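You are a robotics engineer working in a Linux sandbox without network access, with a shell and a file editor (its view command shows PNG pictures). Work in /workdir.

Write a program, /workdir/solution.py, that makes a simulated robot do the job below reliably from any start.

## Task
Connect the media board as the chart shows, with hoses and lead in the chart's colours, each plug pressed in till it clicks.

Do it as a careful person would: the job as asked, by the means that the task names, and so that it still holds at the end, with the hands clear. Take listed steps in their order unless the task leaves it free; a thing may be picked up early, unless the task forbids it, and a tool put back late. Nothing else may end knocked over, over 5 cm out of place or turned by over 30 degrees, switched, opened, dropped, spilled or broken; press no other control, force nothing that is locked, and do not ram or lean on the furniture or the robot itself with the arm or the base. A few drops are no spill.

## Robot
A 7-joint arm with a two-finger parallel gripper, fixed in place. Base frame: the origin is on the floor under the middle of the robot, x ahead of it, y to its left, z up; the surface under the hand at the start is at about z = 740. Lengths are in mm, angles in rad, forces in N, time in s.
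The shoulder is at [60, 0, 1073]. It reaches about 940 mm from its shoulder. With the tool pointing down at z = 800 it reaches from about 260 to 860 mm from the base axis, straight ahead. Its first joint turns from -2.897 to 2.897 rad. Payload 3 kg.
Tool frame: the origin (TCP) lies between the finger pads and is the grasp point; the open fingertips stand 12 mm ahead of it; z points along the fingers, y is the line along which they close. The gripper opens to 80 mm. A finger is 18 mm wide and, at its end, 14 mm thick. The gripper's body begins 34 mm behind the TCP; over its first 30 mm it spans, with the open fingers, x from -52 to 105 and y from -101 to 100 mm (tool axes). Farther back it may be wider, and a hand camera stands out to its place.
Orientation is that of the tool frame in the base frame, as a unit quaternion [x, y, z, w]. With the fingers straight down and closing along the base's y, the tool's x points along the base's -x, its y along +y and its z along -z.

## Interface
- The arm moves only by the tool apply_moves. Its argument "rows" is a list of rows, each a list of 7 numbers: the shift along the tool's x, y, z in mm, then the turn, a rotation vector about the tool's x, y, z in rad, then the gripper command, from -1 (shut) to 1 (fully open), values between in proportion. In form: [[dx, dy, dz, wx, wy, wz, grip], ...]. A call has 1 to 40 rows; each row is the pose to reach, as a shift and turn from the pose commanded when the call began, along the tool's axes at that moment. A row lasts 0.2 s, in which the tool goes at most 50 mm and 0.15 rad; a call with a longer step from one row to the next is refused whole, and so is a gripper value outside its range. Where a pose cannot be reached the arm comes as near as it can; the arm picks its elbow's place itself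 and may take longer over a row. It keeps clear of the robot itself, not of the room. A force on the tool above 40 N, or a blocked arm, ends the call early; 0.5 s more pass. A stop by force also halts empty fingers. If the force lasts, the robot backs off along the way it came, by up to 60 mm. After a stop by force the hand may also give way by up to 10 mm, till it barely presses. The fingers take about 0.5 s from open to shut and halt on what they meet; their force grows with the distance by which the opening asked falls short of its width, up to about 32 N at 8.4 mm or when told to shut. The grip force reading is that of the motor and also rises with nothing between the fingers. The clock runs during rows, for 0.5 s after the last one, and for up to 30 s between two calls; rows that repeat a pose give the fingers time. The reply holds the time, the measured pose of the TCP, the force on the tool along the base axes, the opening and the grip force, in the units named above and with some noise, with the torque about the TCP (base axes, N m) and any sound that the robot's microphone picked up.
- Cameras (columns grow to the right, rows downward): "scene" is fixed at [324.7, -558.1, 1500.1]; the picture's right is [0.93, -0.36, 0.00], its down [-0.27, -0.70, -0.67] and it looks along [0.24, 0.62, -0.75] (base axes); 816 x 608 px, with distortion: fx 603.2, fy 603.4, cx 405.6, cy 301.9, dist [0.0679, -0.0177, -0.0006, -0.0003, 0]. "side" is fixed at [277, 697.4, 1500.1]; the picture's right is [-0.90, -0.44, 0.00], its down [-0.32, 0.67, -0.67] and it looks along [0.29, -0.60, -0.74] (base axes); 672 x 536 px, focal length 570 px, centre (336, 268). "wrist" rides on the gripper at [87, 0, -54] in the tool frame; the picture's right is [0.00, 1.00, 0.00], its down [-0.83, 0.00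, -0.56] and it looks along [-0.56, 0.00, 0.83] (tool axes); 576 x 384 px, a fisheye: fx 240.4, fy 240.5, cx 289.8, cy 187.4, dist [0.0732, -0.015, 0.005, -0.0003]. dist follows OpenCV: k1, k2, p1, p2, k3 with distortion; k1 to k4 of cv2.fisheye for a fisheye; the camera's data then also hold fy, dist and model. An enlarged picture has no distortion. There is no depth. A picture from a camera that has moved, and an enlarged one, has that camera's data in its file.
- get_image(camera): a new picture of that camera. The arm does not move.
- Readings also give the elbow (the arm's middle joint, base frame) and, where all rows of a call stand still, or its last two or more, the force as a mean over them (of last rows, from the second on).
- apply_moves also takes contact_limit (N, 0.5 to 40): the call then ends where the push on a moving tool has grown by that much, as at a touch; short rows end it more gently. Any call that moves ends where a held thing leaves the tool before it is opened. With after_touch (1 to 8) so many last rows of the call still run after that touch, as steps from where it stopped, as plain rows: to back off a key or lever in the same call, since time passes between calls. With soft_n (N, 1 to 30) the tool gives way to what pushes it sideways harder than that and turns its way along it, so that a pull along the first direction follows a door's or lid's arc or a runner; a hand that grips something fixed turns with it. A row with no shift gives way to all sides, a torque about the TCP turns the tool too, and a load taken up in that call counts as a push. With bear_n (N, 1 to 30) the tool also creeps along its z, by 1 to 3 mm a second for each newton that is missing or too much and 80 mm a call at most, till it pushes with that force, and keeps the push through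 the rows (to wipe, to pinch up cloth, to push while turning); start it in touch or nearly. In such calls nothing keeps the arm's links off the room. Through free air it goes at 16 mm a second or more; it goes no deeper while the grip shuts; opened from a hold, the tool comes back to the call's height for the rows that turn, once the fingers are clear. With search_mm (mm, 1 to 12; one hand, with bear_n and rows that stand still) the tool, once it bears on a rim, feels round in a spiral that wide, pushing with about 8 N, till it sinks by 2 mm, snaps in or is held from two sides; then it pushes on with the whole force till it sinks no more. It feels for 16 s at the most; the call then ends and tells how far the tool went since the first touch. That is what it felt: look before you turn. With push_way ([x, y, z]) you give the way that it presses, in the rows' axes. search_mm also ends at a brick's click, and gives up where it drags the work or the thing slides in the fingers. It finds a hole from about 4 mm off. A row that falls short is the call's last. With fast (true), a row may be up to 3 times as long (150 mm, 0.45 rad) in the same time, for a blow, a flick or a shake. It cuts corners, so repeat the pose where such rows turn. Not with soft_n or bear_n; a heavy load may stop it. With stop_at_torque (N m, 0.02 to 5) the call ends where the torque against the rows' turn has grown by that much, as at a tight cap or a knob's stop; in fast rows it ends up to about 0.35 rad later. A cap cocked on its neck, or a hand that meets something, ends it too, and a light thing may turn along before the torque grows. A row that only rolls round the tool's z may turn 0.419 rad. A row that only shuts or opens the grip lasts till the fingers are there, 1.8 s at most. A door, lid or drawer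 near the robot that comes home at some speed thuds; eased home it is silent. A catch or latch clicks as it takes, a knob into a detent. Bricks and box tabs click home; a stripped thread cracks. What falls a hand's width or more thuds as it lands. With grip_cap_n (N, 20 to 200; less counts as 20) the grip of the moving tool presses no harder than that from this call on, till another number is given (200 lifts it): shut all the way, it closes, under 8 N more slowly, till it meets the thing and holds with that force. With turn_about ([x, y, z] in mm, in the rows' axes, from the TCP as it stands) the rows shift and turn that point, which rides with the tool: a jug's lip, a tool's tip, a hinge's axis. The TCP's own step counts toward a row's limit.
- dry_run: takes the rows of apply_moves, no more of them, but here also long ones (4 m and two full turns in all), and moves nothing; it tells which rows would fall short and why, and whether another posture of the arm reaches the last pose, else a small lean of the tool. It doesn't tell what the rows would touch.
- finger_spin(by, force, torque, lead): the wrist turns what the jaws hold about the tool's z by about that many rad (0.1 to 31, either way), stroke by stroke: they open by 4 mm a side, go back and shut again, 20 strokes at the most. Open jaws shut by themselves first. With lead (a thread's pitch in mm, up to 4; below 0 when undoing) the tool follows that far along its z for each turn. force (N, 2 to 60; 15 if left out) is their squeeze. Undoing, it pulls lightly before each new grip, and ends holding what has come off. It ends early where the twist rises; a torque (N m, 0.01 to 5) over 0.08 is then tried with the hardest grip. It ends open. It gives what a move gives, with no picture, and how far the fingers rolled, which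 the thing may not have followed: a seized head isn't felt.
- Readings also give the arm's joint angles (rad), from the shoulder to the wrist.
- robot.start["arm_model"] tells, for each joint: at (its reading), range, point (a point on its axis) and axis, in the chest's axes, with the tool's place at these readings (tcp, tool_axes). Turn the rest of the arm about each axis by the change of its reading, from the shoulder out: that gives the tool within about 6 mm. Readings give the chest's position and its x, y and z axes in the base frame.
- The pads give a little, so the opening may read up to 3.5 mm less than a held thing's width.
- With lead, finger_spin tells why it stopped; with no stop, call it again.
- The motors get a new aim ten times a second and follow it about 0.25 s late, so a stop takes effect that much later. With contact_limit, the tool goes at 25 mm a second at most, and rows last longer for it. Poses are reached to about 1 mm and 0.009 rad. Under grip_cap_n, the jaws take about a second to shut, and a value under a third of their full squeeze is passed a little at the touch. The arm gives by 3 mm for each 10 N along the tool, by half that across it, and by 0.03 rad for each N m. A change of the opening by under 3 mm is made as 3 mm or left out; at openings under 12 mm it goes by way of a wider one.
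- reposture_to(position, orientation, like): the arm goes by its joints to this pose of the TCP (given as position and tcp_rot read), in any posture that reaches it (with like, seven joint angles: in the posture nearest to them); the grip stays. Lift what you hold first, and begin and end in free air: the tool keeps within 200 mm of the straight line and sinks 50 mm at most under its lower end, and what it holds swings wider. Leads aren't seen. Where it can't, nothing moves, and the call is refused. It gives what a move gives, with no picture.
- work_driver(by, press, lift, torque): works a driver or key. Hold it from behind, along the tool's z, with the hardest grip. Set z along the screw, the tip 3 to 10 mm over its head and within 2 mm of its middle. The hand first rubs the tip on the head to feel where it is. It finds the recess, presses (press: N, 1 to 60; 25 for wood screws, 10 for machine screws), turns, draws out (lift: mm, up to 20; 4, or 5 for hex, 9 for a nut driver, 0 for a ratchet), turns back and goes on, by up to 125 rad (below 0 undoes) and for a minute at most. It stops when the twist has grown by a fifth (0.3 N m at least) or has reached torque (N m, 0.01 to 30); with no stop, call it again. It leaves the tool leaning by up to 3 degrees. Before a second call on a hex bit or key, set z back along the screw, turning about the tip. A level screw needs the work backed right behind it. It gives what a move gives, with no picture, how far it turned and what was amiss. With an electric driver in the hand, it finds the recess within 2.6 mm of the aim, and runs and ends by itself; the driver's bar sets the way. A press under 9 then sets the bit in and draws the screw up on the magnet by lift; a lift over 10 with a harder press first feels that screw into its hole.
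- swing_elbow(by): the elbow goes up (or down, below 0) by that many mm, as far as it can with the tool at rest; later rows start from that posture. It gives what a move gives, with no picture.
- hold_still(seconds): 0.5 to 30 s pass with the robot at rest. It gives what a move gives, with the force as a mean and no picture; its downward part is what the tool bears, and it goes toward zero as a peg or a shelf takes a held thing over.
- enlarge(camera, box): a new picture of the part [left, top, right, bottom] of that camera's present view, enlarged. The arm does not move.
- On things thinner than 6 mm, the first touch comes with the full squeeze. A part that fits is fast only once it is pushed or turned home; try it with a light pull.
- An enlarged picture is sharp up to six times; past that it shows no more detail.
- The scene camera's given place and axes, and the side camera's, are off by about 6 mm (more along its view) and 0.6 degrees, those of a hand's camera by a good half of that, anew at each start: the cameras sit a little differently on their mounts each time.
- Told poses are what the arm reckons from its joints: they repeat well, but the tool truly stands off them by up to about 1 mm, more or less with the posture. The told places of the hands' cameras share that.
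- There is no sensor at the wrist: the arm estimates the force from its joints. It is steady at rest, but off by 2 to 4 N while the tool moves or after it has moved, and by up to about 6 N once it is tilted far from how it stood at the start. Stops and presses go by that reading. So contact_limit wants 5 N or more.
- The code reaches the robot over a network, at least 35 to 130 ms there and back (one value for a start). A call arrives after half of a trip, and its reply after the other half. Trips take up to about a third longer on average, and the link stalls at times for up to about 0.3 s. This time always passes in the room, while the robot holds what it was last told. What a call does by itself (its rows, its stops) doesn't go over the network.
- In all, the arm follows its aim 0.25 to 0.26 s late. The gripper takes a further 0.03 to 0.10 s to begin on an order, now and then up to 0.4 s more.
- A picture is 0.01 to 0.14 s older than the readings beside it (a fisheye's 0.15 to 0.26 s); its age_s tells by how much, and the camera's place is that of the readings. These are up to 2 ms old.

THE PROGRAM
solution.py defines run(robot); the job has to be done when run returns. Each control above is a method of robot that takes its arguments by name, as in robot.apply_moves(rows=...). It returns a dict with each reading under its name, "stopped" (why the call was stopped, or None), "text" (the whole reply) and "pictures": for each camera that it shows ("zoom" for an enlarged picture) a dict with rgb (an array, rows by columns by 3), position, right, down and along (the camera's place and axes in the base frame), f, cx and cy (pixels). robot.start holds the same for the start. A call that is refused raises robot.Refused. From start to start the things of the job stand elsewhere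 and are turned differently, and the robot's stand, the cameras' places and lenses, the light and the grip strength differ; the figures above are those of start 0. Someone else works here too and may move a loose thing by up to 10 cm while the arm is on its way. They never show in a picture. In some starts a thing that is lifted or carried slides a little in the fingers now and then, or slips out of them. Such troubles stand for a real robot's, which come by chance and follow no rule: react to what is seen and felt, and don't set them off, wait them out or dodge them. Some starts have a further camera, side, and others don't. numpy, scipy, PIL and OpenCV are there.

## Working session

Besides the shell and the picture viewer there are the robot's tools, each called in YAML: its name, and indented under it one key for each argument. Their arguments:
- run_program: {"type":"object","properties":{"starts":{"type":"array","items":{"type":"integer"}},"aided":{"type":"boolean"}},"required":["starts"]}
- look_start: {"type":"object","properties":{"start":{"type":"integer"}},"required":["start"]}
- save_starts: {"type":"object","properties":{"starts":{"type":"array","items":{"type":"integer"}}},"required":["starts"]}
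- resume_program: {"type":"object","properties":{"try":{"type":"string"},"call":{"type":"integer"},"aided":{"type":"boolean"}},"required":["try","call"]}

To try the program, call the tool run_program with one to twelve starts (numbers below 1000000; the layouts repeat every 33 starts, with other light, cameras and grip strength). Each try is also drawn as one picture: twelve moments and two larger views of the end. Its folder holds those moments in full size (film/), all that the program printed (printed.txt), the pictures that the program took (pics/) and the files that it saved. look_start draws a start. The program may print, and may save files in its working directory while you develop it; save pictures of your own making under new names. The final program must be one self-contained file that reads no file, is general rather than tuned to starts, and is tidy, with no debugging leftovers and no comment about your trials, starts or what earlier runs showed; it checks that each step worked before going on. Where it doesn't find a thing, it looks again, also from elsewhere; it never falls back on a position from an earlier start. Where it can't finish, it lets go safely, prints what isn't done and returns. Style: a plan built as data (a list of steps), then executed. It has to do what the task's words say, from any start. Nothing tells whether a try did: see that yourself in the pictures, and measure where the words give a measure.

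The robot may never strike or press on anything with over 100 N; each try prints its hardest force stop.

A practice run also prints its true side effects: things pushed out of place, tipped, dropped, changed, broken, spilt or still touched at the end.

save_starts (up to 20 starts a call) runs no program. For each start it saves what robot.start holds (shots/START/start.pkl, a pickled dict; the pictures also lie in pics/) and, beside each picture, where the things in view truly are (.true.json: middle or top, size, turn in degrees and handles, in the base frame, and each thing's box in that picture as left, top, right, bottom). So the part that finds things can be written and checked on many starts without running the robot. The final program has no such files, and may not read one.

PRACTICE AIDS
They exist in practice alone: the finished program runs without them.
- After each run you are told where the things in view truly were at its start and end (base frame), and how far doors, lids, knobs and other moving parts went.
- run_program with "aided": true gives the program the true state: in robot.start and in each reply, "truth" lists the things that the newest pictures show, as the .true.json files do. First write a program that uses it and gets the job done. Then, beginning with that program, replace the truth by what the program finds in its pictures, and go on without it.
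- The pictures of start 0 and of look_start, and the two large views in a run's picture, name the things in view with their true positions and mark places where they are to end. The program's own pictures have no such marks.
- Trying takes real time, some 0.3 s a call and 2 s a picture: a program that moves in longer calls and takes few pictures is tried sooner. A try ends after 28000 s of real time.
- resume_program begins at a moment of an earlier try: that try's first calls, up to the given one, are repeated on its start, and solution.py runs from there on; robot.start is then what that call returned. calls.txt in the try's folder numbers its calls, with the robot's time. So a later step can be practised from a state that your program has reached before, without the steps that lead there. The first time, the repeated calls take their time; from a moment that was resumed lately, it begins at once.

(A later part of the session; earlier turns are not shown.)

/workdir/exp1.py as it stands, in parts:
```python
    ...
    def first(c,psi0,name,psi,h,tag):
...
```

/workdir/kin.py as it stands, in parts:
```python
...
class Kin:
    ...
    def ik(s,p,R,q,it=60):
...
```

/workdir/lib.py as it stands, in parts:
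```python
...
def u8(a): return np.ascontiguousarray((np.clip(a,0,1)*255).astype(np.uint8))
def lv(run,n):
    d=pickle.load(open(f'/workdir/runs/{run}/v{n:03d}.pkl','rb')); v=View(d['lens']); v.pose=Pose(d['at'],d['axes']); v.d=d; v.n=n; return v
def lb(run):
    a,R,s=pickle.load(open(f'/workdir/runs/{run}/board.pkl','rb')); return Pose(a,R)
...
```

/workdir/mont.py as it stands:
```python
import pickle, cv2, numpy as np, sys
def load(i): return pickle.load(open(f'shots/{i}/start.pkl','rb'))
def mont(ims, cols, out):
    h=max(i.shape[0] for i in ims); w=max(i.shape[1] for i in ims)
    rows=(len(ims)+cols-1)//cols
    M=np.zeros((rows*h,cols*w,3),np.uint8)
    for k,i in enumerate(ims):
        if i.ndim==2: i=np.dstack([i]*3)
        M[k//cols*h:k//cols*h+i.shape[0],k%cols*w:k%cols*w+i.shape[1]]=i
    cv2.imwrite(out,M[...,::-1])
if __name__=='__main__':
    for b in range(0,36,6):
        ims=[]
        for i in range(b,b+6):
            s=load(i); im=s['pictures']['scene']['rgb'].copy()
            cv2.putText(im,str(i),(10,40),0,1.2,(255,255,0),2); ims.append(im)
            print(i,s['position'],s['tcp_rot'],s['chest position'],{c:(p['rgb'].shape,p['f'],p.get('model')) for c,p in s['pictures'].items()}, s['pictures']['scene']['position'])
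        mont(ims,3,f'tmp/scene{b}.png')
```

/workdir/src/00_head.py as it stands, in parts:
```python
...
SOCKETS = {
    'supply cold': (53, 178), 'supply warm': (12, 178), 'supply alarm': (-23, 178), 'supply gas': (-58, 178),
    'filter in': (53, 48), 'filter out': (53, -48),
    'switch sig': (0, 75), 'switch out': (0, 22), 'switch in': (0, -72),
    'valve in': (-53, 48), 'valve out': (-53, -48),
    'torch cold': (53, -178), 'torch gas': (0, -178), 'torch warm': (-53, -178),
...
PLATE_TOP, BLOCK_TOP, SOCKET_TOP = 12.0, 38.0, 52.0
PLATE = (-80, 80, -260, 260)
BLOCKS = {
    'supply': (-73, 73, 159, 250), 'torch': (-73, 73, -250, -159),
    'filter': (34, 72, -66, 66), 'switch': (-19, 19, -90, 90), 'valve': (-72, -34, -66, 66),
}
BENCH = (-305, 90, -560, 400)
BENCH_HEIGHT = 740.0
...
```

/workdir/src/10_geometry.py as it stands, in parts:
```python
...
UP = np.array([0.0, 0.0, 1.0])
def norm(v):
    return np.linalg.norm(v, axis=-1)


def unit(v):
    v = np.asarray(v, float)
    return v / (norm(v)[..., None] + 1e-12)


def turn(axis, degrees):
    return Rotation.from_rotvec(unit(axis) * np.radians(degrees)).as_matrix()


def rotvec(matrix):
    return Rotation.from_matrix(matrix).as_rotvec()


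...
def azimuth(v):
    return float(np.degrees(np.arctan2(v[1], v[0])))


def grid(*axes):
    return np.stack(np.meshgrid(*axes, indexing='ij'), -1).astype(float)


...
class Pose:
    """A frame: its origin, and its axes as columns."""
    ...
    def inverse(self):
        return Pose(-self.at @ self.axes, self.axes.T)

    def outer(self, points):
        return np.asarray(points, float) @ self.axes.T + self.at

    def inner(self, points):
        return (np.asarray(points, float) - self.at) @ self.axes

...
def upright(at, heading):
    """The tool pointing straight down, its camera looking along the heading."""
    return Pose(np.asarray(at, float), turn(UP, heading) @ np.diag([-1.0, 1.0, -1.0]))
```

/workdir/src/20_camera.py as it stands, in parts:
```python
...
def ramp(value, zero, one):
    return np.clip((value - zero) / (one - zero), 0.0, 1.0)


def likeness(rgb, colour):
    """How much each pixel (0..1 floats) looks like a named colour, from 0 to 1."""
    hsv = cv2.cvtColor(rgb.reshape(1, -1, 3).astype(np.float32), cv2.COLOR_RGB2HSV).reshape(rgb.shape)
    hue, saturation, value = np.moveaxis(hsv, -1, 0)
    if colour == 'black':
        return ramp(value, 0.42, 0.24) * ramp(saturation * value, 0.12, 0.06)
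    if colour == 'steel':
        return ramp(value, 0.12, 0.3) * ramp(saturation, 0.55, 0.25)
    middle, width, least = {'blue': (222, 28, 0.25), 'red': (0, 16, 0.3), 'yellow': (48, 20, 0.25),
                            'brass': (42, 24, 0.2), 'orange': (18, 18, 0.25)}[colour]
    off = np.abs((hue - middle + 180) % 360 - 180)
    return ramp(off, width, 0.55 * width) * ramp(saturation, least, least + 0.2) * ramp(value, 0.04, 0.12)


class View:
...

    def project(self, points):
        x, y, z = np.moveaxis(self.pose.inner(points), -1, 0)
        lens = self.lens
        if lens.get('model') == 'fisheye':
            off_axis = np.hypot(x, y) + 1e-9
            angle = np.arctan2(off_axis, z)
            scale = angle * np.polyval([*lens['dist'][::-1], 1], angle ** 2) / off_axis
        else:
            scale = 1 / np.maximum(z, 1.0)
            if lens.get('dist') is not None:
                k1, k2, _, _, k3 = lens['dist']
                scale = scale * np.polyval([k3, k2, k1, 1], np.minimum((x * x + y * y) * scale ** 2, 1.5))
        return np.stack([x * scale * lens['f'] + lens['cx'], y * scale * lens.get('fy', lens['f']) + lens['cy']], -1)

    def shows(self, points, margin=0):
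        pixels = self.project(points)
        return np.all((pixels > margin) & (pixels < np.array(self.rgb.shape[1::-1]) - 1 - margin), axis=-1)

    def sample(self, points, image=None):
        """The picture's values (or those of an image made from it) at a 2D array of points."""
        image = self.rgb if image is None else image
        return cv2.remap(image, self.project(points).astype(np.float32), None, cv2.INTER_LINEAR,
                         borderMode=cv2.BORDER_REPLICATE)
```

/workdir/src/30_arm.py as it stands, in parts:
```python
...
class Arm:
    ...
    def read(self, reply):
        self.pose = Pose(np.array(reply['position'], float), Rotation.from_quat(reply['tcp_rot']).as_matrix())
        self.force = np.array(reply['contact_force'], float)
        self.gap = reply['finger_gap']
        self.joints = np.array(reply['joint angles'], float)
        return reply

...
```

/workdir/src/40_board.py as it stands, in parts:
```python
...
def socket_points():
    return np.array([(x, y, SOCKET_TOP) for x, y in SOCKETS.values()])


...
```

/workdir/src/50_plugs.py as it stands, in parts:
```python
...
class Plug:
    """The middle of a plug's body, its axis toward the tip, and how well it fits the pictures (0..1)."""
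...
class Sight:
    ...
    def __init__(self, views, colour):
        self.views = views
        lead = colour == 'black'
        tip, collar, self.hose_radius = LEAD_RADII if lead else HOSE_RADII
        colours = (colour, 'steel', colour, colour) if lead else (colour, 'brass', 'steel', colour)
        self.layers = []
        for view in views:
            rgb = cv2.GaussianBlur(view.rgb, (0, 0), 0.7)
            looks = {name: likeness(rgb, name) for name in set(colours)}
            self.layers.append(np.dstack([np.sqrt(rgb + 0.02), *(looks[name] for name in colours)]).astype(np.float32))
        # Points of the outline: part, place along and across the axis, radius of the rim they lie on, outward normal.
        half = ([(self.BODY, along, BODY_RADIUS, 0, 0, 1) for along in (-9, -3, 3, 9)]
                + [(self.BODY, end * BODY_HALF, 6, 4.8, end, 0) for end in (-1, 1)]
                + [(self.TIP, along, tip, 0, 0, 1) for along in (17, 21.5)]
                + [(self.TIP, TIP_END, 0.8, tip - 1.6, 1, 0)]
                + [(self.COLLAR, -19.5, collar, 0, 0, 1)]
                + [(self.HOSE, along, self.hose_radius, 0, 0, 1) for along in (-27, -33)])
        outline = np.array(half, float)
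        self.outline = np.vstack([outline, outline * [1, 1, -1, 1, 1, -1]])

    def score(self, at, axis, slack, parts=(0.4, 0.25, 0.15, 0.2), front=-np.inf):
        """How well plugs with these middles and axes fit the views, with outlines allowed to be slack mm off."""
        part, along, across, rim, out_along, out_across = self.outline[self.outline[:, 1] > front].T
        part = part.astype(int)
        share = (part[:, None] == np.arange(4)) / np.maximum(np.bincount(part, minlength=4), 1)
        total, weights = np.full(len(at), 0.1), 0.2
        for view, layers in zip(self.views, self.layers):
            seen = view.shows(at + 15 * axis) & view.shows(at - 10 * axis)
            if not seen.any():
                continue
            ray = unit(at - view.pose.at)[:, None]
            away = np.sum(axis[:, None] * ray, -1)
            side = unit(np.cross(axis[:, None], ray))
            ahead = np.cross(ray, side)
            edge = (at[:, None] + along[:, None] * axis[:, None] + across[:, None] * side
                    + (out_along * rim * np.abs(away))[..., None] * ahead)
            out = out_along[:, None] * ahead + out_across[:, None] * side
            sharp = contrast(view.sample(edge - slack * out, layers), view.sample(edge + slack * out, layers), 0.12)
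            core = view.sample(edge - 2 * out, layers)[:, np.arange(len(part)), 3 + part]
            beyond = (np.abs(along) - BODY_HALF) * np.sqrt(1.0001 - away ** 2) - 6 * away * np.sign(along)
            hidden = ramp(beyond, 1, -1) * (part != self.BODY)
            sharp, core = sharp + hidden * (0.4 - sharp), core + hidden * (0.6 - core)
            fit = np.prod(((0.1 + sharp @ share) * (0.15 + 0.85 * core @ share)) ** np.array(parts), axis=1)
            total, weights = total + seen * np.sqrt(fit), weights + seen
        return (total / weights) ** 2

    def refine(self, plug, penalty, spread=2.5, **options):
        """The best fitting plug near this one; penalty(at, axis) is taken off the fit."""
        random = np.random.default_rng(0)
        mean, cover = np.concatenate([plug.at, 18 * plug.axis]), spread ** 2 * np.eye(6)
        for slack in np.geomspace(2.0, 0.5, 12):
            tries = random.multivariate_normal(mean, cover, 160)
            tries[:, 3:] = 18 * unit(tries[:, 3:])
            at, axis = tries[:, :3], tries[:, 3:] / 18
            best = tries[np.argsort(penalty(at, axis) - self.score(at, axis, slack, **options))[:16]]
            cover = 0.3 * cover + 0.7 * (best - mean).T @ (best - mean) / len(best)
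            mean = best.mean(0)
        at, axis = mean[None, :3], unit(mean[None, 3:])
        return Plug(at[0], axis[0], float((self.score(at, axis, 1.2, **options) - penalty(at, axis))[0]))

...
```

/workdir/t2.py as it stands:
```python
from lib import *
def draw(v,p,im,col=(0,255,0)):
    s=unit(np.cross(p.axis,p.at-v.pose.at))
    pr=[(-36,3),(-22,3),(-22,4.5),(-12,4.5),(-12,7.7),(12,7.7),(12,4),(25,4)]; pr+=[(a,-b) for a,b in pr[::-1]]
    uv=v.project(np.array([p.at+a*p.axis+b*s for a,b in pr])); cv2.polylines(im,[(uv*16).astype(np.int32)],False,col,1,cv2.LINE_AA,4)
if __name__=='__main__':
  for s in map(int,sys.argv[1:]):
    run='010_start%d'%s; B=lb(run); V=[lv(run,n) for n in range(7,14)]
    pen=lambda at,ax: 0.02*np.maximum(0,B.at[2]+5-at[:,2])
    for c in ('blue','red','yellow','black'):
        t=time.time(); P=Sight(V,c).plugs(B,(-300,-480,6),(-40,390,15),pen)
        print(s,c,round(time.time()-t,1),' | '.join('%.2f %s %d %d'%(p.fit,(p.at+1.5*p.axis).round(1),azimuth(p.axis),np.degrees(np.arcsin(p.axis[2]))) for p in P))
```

View /workdir/tmp/a.png

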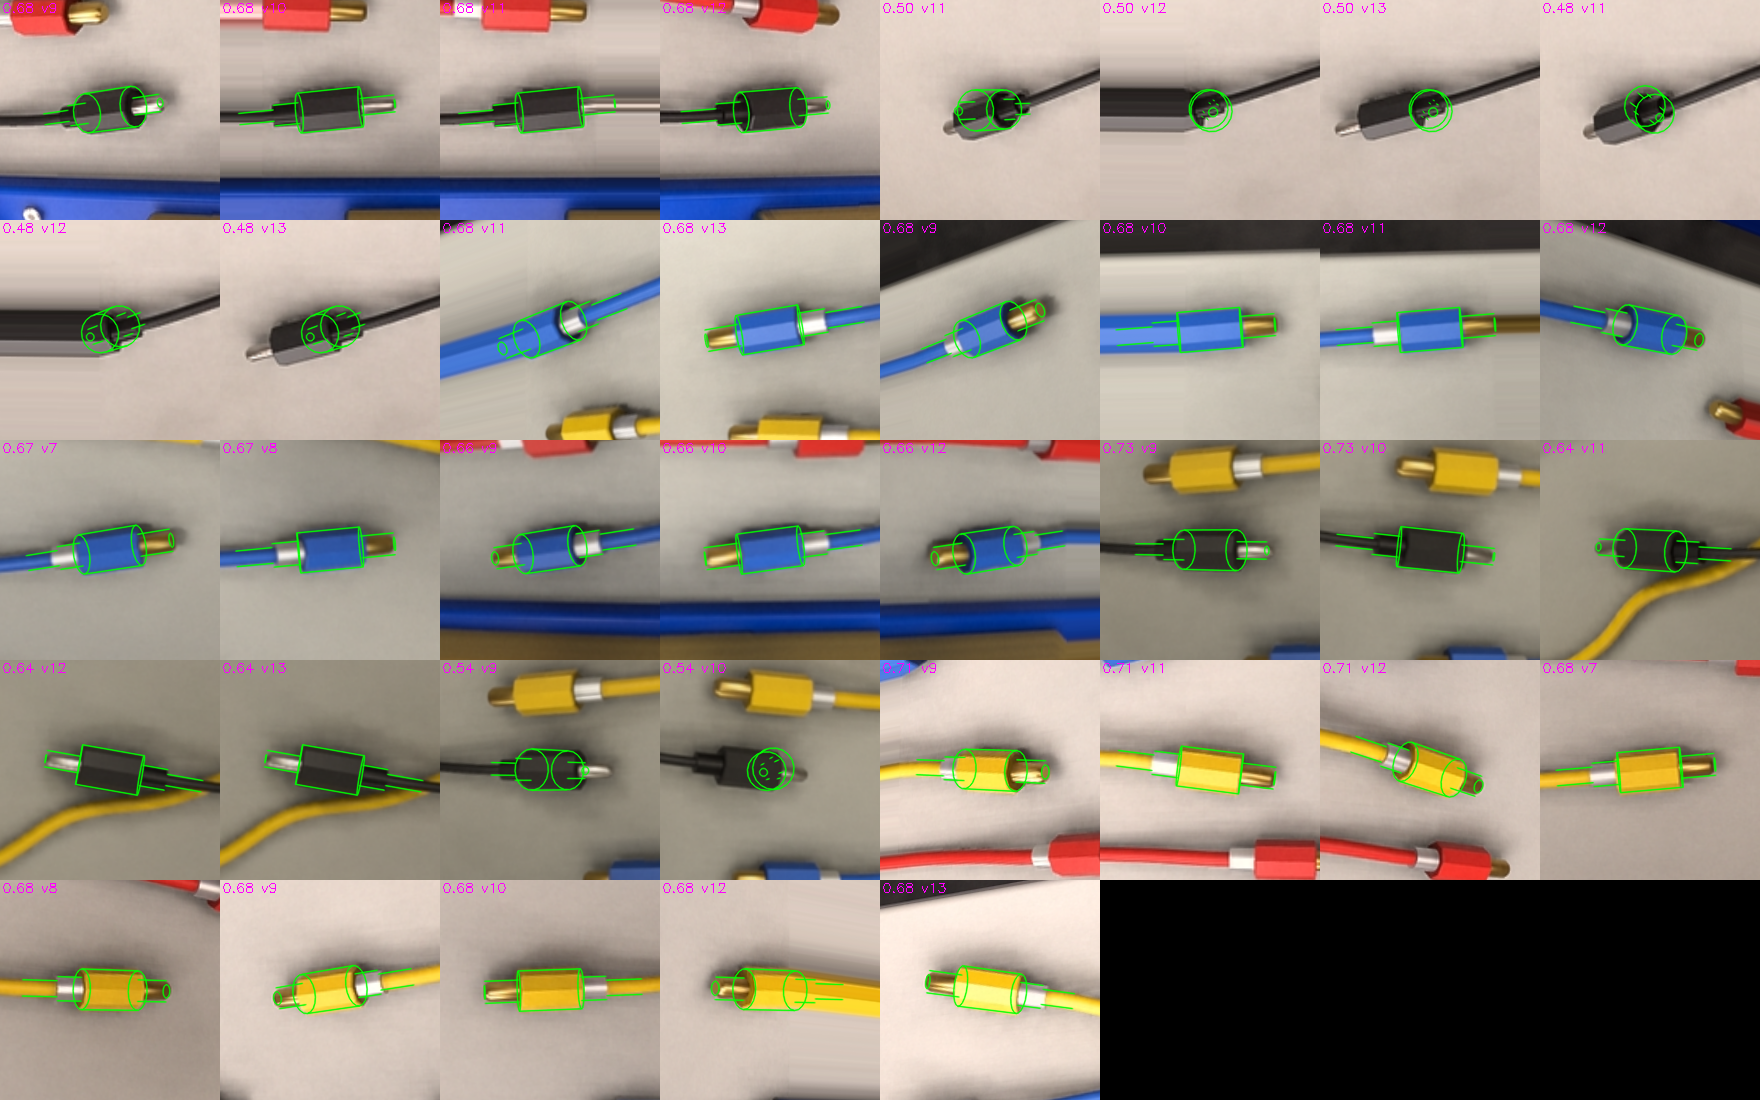

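```bash
cd /workdir && python3 - <<'EOF'
s=open('src/20_camera.py').read()
s=s.replace("return ramp(value, 0.42, 0.24) * ramp(saturation * value, 0.12, 0.06)","return ramp(value, 0.52, 0.36) * ramp(saturation * value, 0.13, 0.07)")
s=s.replace('''    def project(self, points):''','''    def balanced(self):
        """The picture, scaled so that its bright and colourless parts are a light neutral grey."""
        pixels = self.rgb[::6, ::6].reshape(-1, 3)
        plain = pixels[pixels.min(1) >= 0.7 * pixels.max(1)]
        if len(plain) < 100:
            return self.rgb
        bright = plain[plain.sum(1) >= 0.7 * np.percentile(plain.sum(1), 93)]
        return self.rgb * (0.75 / np.maximum(np.median(bright, axis=0), 0.3))

    def project(self, points):''')
open('src/20_camera.py','w').write(s)
s=open('src/50_plugs.py').read()
s=s.replace("cv2.GaussianBlur(view.rgb, (0, 0), 0.7)","cv2.GaussianBlur(view.balanced(), (0, 0), 0.6)")
s=s.replace("def score(self, at, axis, slack, parts=(0.4, 0.25, 0.15, 0.2), front=-np.inf):","def score(self, at, axis, slack, near=None, parts=(0.45, 0.25, 0.15, 0.15), front=-np.inf):")
s=s.replace("seen = view.shows(at + 15 * axis) & view.shows(at - 10 * axis)","seen = view.shows(at if near is None else near, 12)")
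s=s.replace("hidden = ramp(beyond, 1, -1) * (part != self.BODY)","hidden = np.maximum(ramp(beyond, 1, -1) * (part != self.BODY), ~view.shows(edge))")
s=s.replace("self.score(at, axis, slack, **options)","self.score(at, axis, slack, plug.at, **options)").replace("self.score(at, axis, 1.2, **options)","self.score(at, axis, 1.2, plug.at, **options)")
s=s.replace("sharp + hidden * (0.4 - sharp), core + hidden * (0.6 - core)","sharp + hidden * (0.35 - sharp), core + hidden * (0.55 - core)")
open('src/50_plugs.py','w').write(s)
EOF
python3 t2.py 21 32 17 | cut -c1-250
cat > t3.py <<'EOF'
from lib import *
run='010_start17'; B=lb(run); ims=[]
for n in (7,8):
    v=lv(run,n); ims.append(u8(v.sample(B.outer(grid(np.arange(-380,-200,.33),np.arange(330,480,.33),[1])[:,:,0])))); print(B.inner(v.pose.at))
mont(ims,2,'tmp/a.png')
EOF
python3 t3.py
```

```text
21 blue 1.2 0.71 [543.1   4.6 750.9] 101 1 | 0.69 [683.7 499.  751. ] 89 0 | 0.66 [ 583.4 -290.3  752.1] -106 49 | 0.66 [680.6 200.1 750.5] -92 3 | 0.36 [716.9 206.5 754.1] -36 38
21 red 1.1 0.72 [550.6 493.3 751.1] 86 0 | 0.69 [ 622.2 -242.1  750.9] -91 -1 | 0.68 [532.6 194.3 750.1] -93 5 | 0.67 [634.5  57.2 750.8] 88 0
21 yellow 2.0 0.69 [593.9 447.5 753.2] 91 -6 | 0.69 [595.7  29.5 750.9] 80 -1 | 0.62 [620.5 149.9 751.6] -84 -2 | 0.46 [747.9 188.4 759. ] 175 55 | 0.43 [729.8 186.4 758.1] 114 38
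21 black 1.7 0.73 [678.   69.2 750.4] 100 4 | 0.66 [ 735.6 -222.9  750.6] -71 0
32 blue 1.1 0.72 [ 440.7 -182.1  750.7] -89 -2 | 0.71 [442.1 117.1 751.1] 90 2 | 0.70 [573.5 498.2 751.3] 89 0 | 0.69 [574.6 199.6 751.1] -89 0 | 0.29 [644.6  -1.9 755. ] -44 -2
32 red 1.0 0.75 [447.5 515.5 750.3] 90 0 | 0.70 [ 636.1 -213.4  751. ] -67 -2 | 0.70 [451.5 216.8 751.1] -90 7 | 0.69 [548.3  71.9 751. ] 102 0
32 yellow 1.9 0.74 [494.5 476.4 751.1] 87 -3 | 0.72 [477.   -3.5 750.8] 110 -1 | 0.71 [ 588.8 -281.3  750.9] -66 -2 | 0.70 [490.1 177.7 750.9] -91 2
32 black 1.7 0.76 [522.9 174.3 750.6] 91 11 | 0.67 [ 501.6 -123.3  751.9] -95 -7 | 0.52 [518.5 178.9 759.9] 22 -59 | 0.45 [ 504.3 -108.   753.1] 104 28
17 blue 1.2 0.69 [590.7 547.3 747. ] 106 12 | 0.68 [ 494.6 -140.2  744.6] -87 8 | 0.68 [636.3 251.8 748.3] -80 0 | 0.66 [473.4 159.7 747.9] 93 0 | 0.37 [663.6 239.2 757.2] -42 25 | 0.34 [663.7 271.4 756.7] 51 38 | 0.34 [659.1 219.5 754.3] -52 5
17 red 1.0 0.73 [605.1 -29.  747.5] -87 -2 | 0.72 [499.1 225.1 748.1] -93 -2 | 0.70 [586.2 269.8 748.3] 92 0 | 0.70 [518.3 523.8 747.6] 84 -2 | 0.43 [510.4 336.4 746.5] -77 7 | 0.41 [508.9 308.8 749.9] -143 80
17 yellow 1.9 0.71 [ 536.7 -137.4  746.9] -94 -1 | 0.71 [516.4 306.2 748.1] -95 1 | 0.71 [546.9 604.  748. ] 83 -2 | 0.59 [562.1 161.5 748.5] 81 -4 | 0.51 [541.4 595.7 762.4] -150 65 | 0.47 [696.3 195.2 758.8] -141 50
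17 black 1.8 0.76 [532.6 269.6 748. ] 102 9 | 0.74 [580.4 -25.1 746.8] -83 0 | 0.57 [529.7 273.2 757.6] 42 -72
[-315.16  329.19  316.47]
[-314.77  168.89  315.87]
```

View /workdir/tmp/a.png

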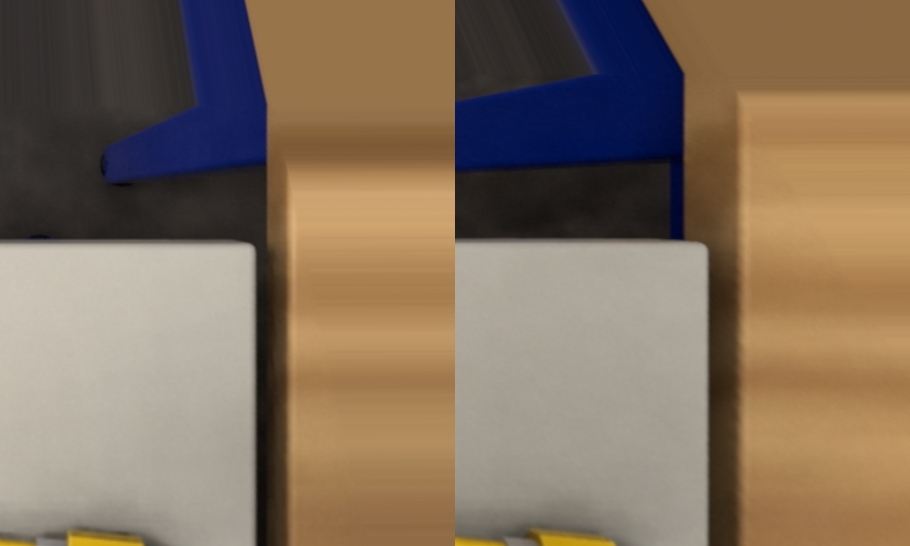

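```bash
cd /workdir && sed -i 's/BENCH = (-305, 90, -560, 400)/BENCH = (-300, 90, -560, 414)/' src/00_head.py && cat > src/60_room.py <<'EOF'


# ---------------------------------------------------------------- room for the hand

SEATED = SOCKET_TOP + BODY_HALF
OPEN_GAP = 26.0


def hand_boxes(gap):
    """The hand as boxes (x, x, y, y, z, z) in the tool frame; the fingers come first."""
    g = gap / 2
    fingers = [(-9, 9, g, g + 14, -6, 12), (-10, 10, g, g + 20, -18, -6), (-11, 11, g, g + 27, -34, -18)]
    fingers += [(x0, x1, -y1, -y0, z0, z1) for x0, x1, y0, y1, z0, z1 in fingers]
    body = [(-19, 19, -101, 101, -55, -34), (-25, 25, -101, 101, -80, -55), (-32, 32, -101, 101, -105, -80),
            (-52, -25, -21, 21, -82, -46), (-50, 50, -50, 50, -260, -108)]
    camera = [(82, 99, -13, 13, -60, -48), (74, 110, -13, 13, -81, -58),
              (55, 80, -5, 5, -88, -68), (30, 55, -5, 5, -98, -78)]
    return np.array(fingers + body + camera, float).reshape(-1, 3, 2)


def hand_distances(points, gap):
    """The distance of each tool-frame point from each box of the hand; it is negative inside."""
    boxes = hand_boxes(gap)
    beyond = np.maximum(boxes[:, :, 0] - points[:, None], points[:, None] - boxes[:, :, 1])
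    return norm(np.maximum(beyond, 0)) + np.minimum(beyond.max(-1), 0)


def bow(one, other, count=40):
    """The likely course of a hose between two plugs."""
    t = np.linspace(0, 1, count)[:, None]
    for reach in range(20, 260, 10):
        knots = one.collar, one.collar - reach * one.axis, other.collar - reach * other.axis, other.collar
        curve = sum(weight * t ** n * (1 - t) ** (3 - n) * knots[n] for n, weight in enumerate((1, 3, 3, 1)))
        if norm(np.diff(curve, axis=0)).sum() > HOSE_LENGTH:
            break
    return curve


def heading_and_lean(pose):
    """Splits a tool pose into its heading, counted the way the wrist can turn, and its lean (a rotation vector)."""
    _, _, z, w = Rotation.from_matrix(pose.axes @ upright(pose.at, 0).axes.T).as_quat()
    least = azimuth(pose.at) - 135
    heading = (2 * np.degrees(np.arctan2(z, w)) - least) % 360 + least
    return heading, rotvec(pose.axes @ upright(pose.at, heading).axes.T)


def blend(one, other, part):
    """A pose between two others, turning the way that keeps the wrist off its stops."""
    heading, lean = (a + (b - a) * part for a, b in zip(heading_and_lean(one), heading_and_lean(other)))
    pose = upright(one.at + (other.at - one.at) * part, heading)
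    return Pose(pose.at, Rotation.from_rotvec(lean).as_matrix() @ pose.axes)


def holding(held, at, axis, closing):
    """The tool pose that puts a held plug (tool frame) at a place and axis, the fingers closing along a direction."""
    def frame(origin, first, second):
        third = unit(np.cross(first, second))
        return Pose(origin, np.column_stack([first, np.cross(third, first), third]))
    return frame(at, axis, closing) @ frame(held.at, held.axis, [0, 1, 0]).inverse()


def fingertip_hold(slant, back):
    """A plug in the fingertips, slanted against the fingers so that its hose passes the palm."""
    axis = turn([0, 1, 0], slant) @ UP
    return Plug(back * axis + 8 * np.cross(axis, [0, 1, 0]), axis)


class Board:
    """The measured board, with what has been plugged into it."""

    def __init__(self, frame):
        self.frame = frame
        self.seated = {}
        self.hoses = {}
        layers = [(PLATE, PLATE_TOP), *itertools.product(BLOCKS.values(), (BLOCK_TOP, BLOCK_TOP - 13))]
        faces = [grid(np.linspace(x0, x1, (x1 - x0) // 7), np.linspace(y0, y1, (y1 - y0) // 7), [top]).reshape(-1, 3)
                 for (x0, x1, y0, y1), top in layers]
        rims = [socket_points() + 9.7 * toward(angle) for angle in range(0, 360, 45)]
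        self.solid = frame.outer(np.vstack(faces + rims))

    def mouth(self, socket):
        return self.frame.outer([*SOCKETS[socket], SOCKET_TOP])

    def plug_in(self, socket):
        return Plug(self.mouth(socket) + BODY_HALF * UP, -UP)

    def toward(self, degrees):
        return self.frame.axes @ toward(degrees)

    def height_over(self, points):
        """How far points are over the bench, plate or block under them."""
        x, y, z = np.moveaxis(self.frame.inner(points), -1, 0)
        top = np.zeros_like(z)
        for (x0, x1, y0, y1), level in [(PLATE, PLATE_TOP), *((block, BLOCK_TOP) for block in BLOCKS.values())]:
            top = np.where((x > x0) & (x < x1) & (y > y0) & (y < y1), level, top)
        return z - top

    def unlikely(self, at, axis):
        """A penalty for loose plugs that would be sunk in something, afloat, or pointing upward."""
        low = np.minimum(self.height_over(at) - 7, self.height_over(at + TIP_END * axis) - 2)
        return 0.02 * np.maximum(0, -1.5 - low) + 0.04 * ramp(low, 2, 12) + 0.1 * ramp(axis[:, 2], 0.05, 0.6)

    def clearance(self, pose, gap):
        """How far the fingers, and the rest of the hand, are from anything hard. The fingers may near the bench."""
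        plugs = [self.mouth(socket) + height * UP + 7 * toward(angle)
                 for socket in self.seated for height in (12, 24, 34) for angle in (0, 90, 180, 270)]
        points = pose.inner(np.vstack([self.solid, *plugs]))
        points = points[(np.abs(points[:, 1]) < 125) & (points[:, 2] < 35) & (np.abs(points[:, 0] - 30) < 105)]
        apart = hand_distances(points, gap).min(0, initial=22.0)
        corners = np.array([list(itertools.product(*box)) for box in hand_boxes(gap)])
        x, y, z = np.moveaxis(self.frame.inner(pose.outer(corners)), -1, 0)
        chart = np.maximum(0.9 * (92 + 0.49 * z - x), z - 275)
        neighbours = np.maximum(np.minimum(y - BENCH[2], BENCH[3] + 90 - y), z - np.where(y < 0, 170, 90))
        z[:6] += 5
        apart = np.minimum(apart, np.minimum(z, np.minimum(chart, neighbours)).min(1))
        return apart[:6].min(), apart[6:].min()

    def hose_clearance(self, pose, gap, but=None):
        """How far the hand is from the hoses that stand on the board."""
        curves = [curve for socket, curve in self.hoses.items() if socket != but]
        return hand_distances(pose.inner(np.vstack(curves)), gap).min() - 3 if curves else np.inf
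EOF
cat > t4.py <<'EOF'
from lib import *
from kin import Kin
K=Kin(load(0))
B=Board(Pose(np.array([795.,140,740]),np.eye(3)))
seq=[('filter in',None),('supply cold','filter in'),('switch out',None),('supply warm','switch out'),('supply alarm',None),('switch sig','supply alarm'),('valve in',None),('supply gas','valve in'),
('torch cold',None),('filter out','torch cold'),('switch in',None),('torch gas',None),('torch warm','switch in'),('valve out','torch gas')]
held=fingertip_hold(44,8); H=range(-20,100,10); print('%14s'%'',' '.join('%9d'%h for h in H))
for s,m in seq:
    o=[]
    for h in H:
        P=holding(held,B.plug_in(s).at,-UP,toward(h+90))
        o.append('%4d/%-4d'%(min(B.clearance(P,26)),min(99,B.hose_clearance(P,26,m))))
    print('%14s'%s,' '.join(o))
    o=[]
    for h in H:
        r=''
        for c in [(695,40),(695,240),(795,40),(795,190),(745,240)]:
            P=holding(held,B.plug_in(s).at+[c[0]-795,c[1]-140,20],-UP,toward(h+90)); a=np.arctan2(P.at[1],P.at[0])
            Q=np.array([[a+k*.3,.6,-k,1.6,w,.5,np.radians(-h)+a-w*.7] for k in (0,) for w in (-1,0,1)]); lo,hi=K.lo.copy(),K.hi.copy(); K.lo[2],K.hi[2]=-.3,.3
            q,e=K.ik(P.at,P.axes,Q,40); K.lo,K.hi=lo,hi
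            if e.min()<2e-3: r+='o'; continue
            q,e=K.ik(P.at,P.axes,[[a+k*.3,.9,-k,1.6,w,.5,np.radians(-h)+a-w*.7] for k in (-1,1) for w in (-1,0,1)],40); r+='s' if e.min()<2e-3 else '-'
        o.append('%9s'%r)
    print('%14s'%'',' '.join(o))
    B.seated[s]=1
    if m: B.hoses[m]=bow(B.plug_in(m),B.plug_in(s))
    else: d=toward(140); c=B.mouth(s)+195*d; c[2]=760; B.hoses[s]=bow(B.plug_in(s),Plug(c,unit(d-UP)))
print({k:v[:,2].max().round() for k,v in B.hoses.items()})
EOF
python3 t4.py
```

```text
                     -20       -10         0        10        20        30        40        50        60        70        80        90
     filter in    6/99     -2/99     -2/99     -2/99      0/99      0/99     -6/99      0/99     -8/99    -10/99    -10/99    -19/99  
                   soooo     ooooo     ooooo     ooooo     ooooo     ooooo     ooooo     ooooo     ooooo     ooooo     ooooo     ooooo
   supply cold    0/99     -2/99     -5/99     -2/99      6/99      6/99      7/99      0/99     -8/99     -4/99    -10/99    -19/99  
                   ooooo     ooooo     ooooo     ooooo     ooooo     ooooo     ooooo     ooooo     ooooo     ooooo     ooooo     ooo-o
    switch out    6/37      7/41      8/46      7/49      6/51      6/52      4/50      0/46      3/42      6/38      0/35      0/33  
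                   osooo     osooo     ooooo     ooooo     ooooo     ooooo     ooooo     ooooo     ooooo     ooooo     ooooo     ooooo
   supply warm    6/32      7/34      8/37      7/34      6/32      6/23      7/8       4/-3     -3/-7      0/0      -2/-2     -3/-12 
                   soooo     soooo     ooooo     ooooo     ooooo     ooooo     ooooo     ooooo     ooooo     ooooo     ooooo     ooooo
  supply alarm    6/27      7/29      8/32      7/29      6/26      6/15      7/1       7/0       3/3      -5/-1     -9/-11     0/-27 
                   soooo     ooooo     ooooo     ooooo     ooooo     ooooo     ooooo     ooooo     ooooo     ooooo     ooooo     ooooo
    switch sig    1/-5      0/9       8/11      7/6       4/-1      0/-6     -4/-11    -1/-13    -6/-10    -8/-11    -1/-12    -3/-13 
                   ooooo     ooooo     osooo     ooooo     ooooo     ooooo     ooooo     ooooo     ooooo     ooooo     ooooo     ooooo
      valve in    6/27      7/37      8/46      7/41      6/37      6/34      7/32      7/28      6/20      6/11      0/1      -2/-5  
                   ossoo     osoos     sooos     ooooo     ooooo     ooooo     ooooo     ooooo     ooooo     ooooo     ooooo     ooooo
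    supply gas    6/27      7/29      8/32      7/29      6/27      6/20      7/10      4/1       4/-9      5/-14     0/-13    -8/-5  
                   soooo     oosoo     ooooo     osooo     ooooo     ooooo     ooooo     ooooo     ooooo     ooooo     ooooo     ooooo
    torch cold    6/71     -2/84     -2/96     -2/99      0/99      0/99      0/99      4/99      6/99      0/99    -10/99    -19/99  
                   osooo     ooooo     ooooo     ooooo     ooooo     ooooo     ooooo     ooooo     ooooo     ooooo     oo-oo     oo-oo
    filter out    0/-14    -2/-15    -2/-13    -2/-13     6/-6      6/5       7/20      3/35     -3/50     -7/61    -10/63    -19/67  
                   ooooo     osooo     ooooo     ooooo     ooooo     ooooo     ooooo     ooooo     ooooo     ooooo     ooooo     oo-oo
     switch in    2/-12     7/0       8/15      7/23      6/29      6/16      6/7       0/0      -8/-10    -6/-15    -2/-10    -2/-2  
                   osoos     oooos     ooooo     ooooo     ooooo     ooooo     ooooo     ooooo     ooooo     ooooo     ooooo     ooooo
     torch gas    0/-4      7/1       8/14      7/32      6/43      6/39      7/35      7/31      6/28      6/25      7/21      8/15  
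                   oooos     ooooo     ooooo     ooooo     ooooo     ooooo     ooooo     ooooo     ooooo     ooooo     ooooo     ooooo
    torch warm    6/-7      7/-12     8/-6      7/2       6/12      6/24      7/30      7/31      6/28      6/25      7/21      8/15  
                   soooo     osooo     osooo     ooooo     ooooo     ooooo     ooooo     ooooo     ooooo     ooooo     ooooo     ooooo
     valve out    2/-10     7/0       8/15      7/21      6/10      6/0       7/-7      7/-8      6/2       6/-8      0/-26    -6/-37 
                   oooss     soooo     soooo     ooooo     ooooo     ooooo     ooooo     ooooo     ooooo     ooooo     ooooo     ooooo
{'filter in': np.float64(923.0), 'switch out': np.float64(916.0), 'supply alarm': np.float64(931.0), 'valve in': np.float64(923.0), 'torch cold': np.float64(923.0), 'switch in': np.float64(931.0), 'torch gas': np.float64(923.0)}
```

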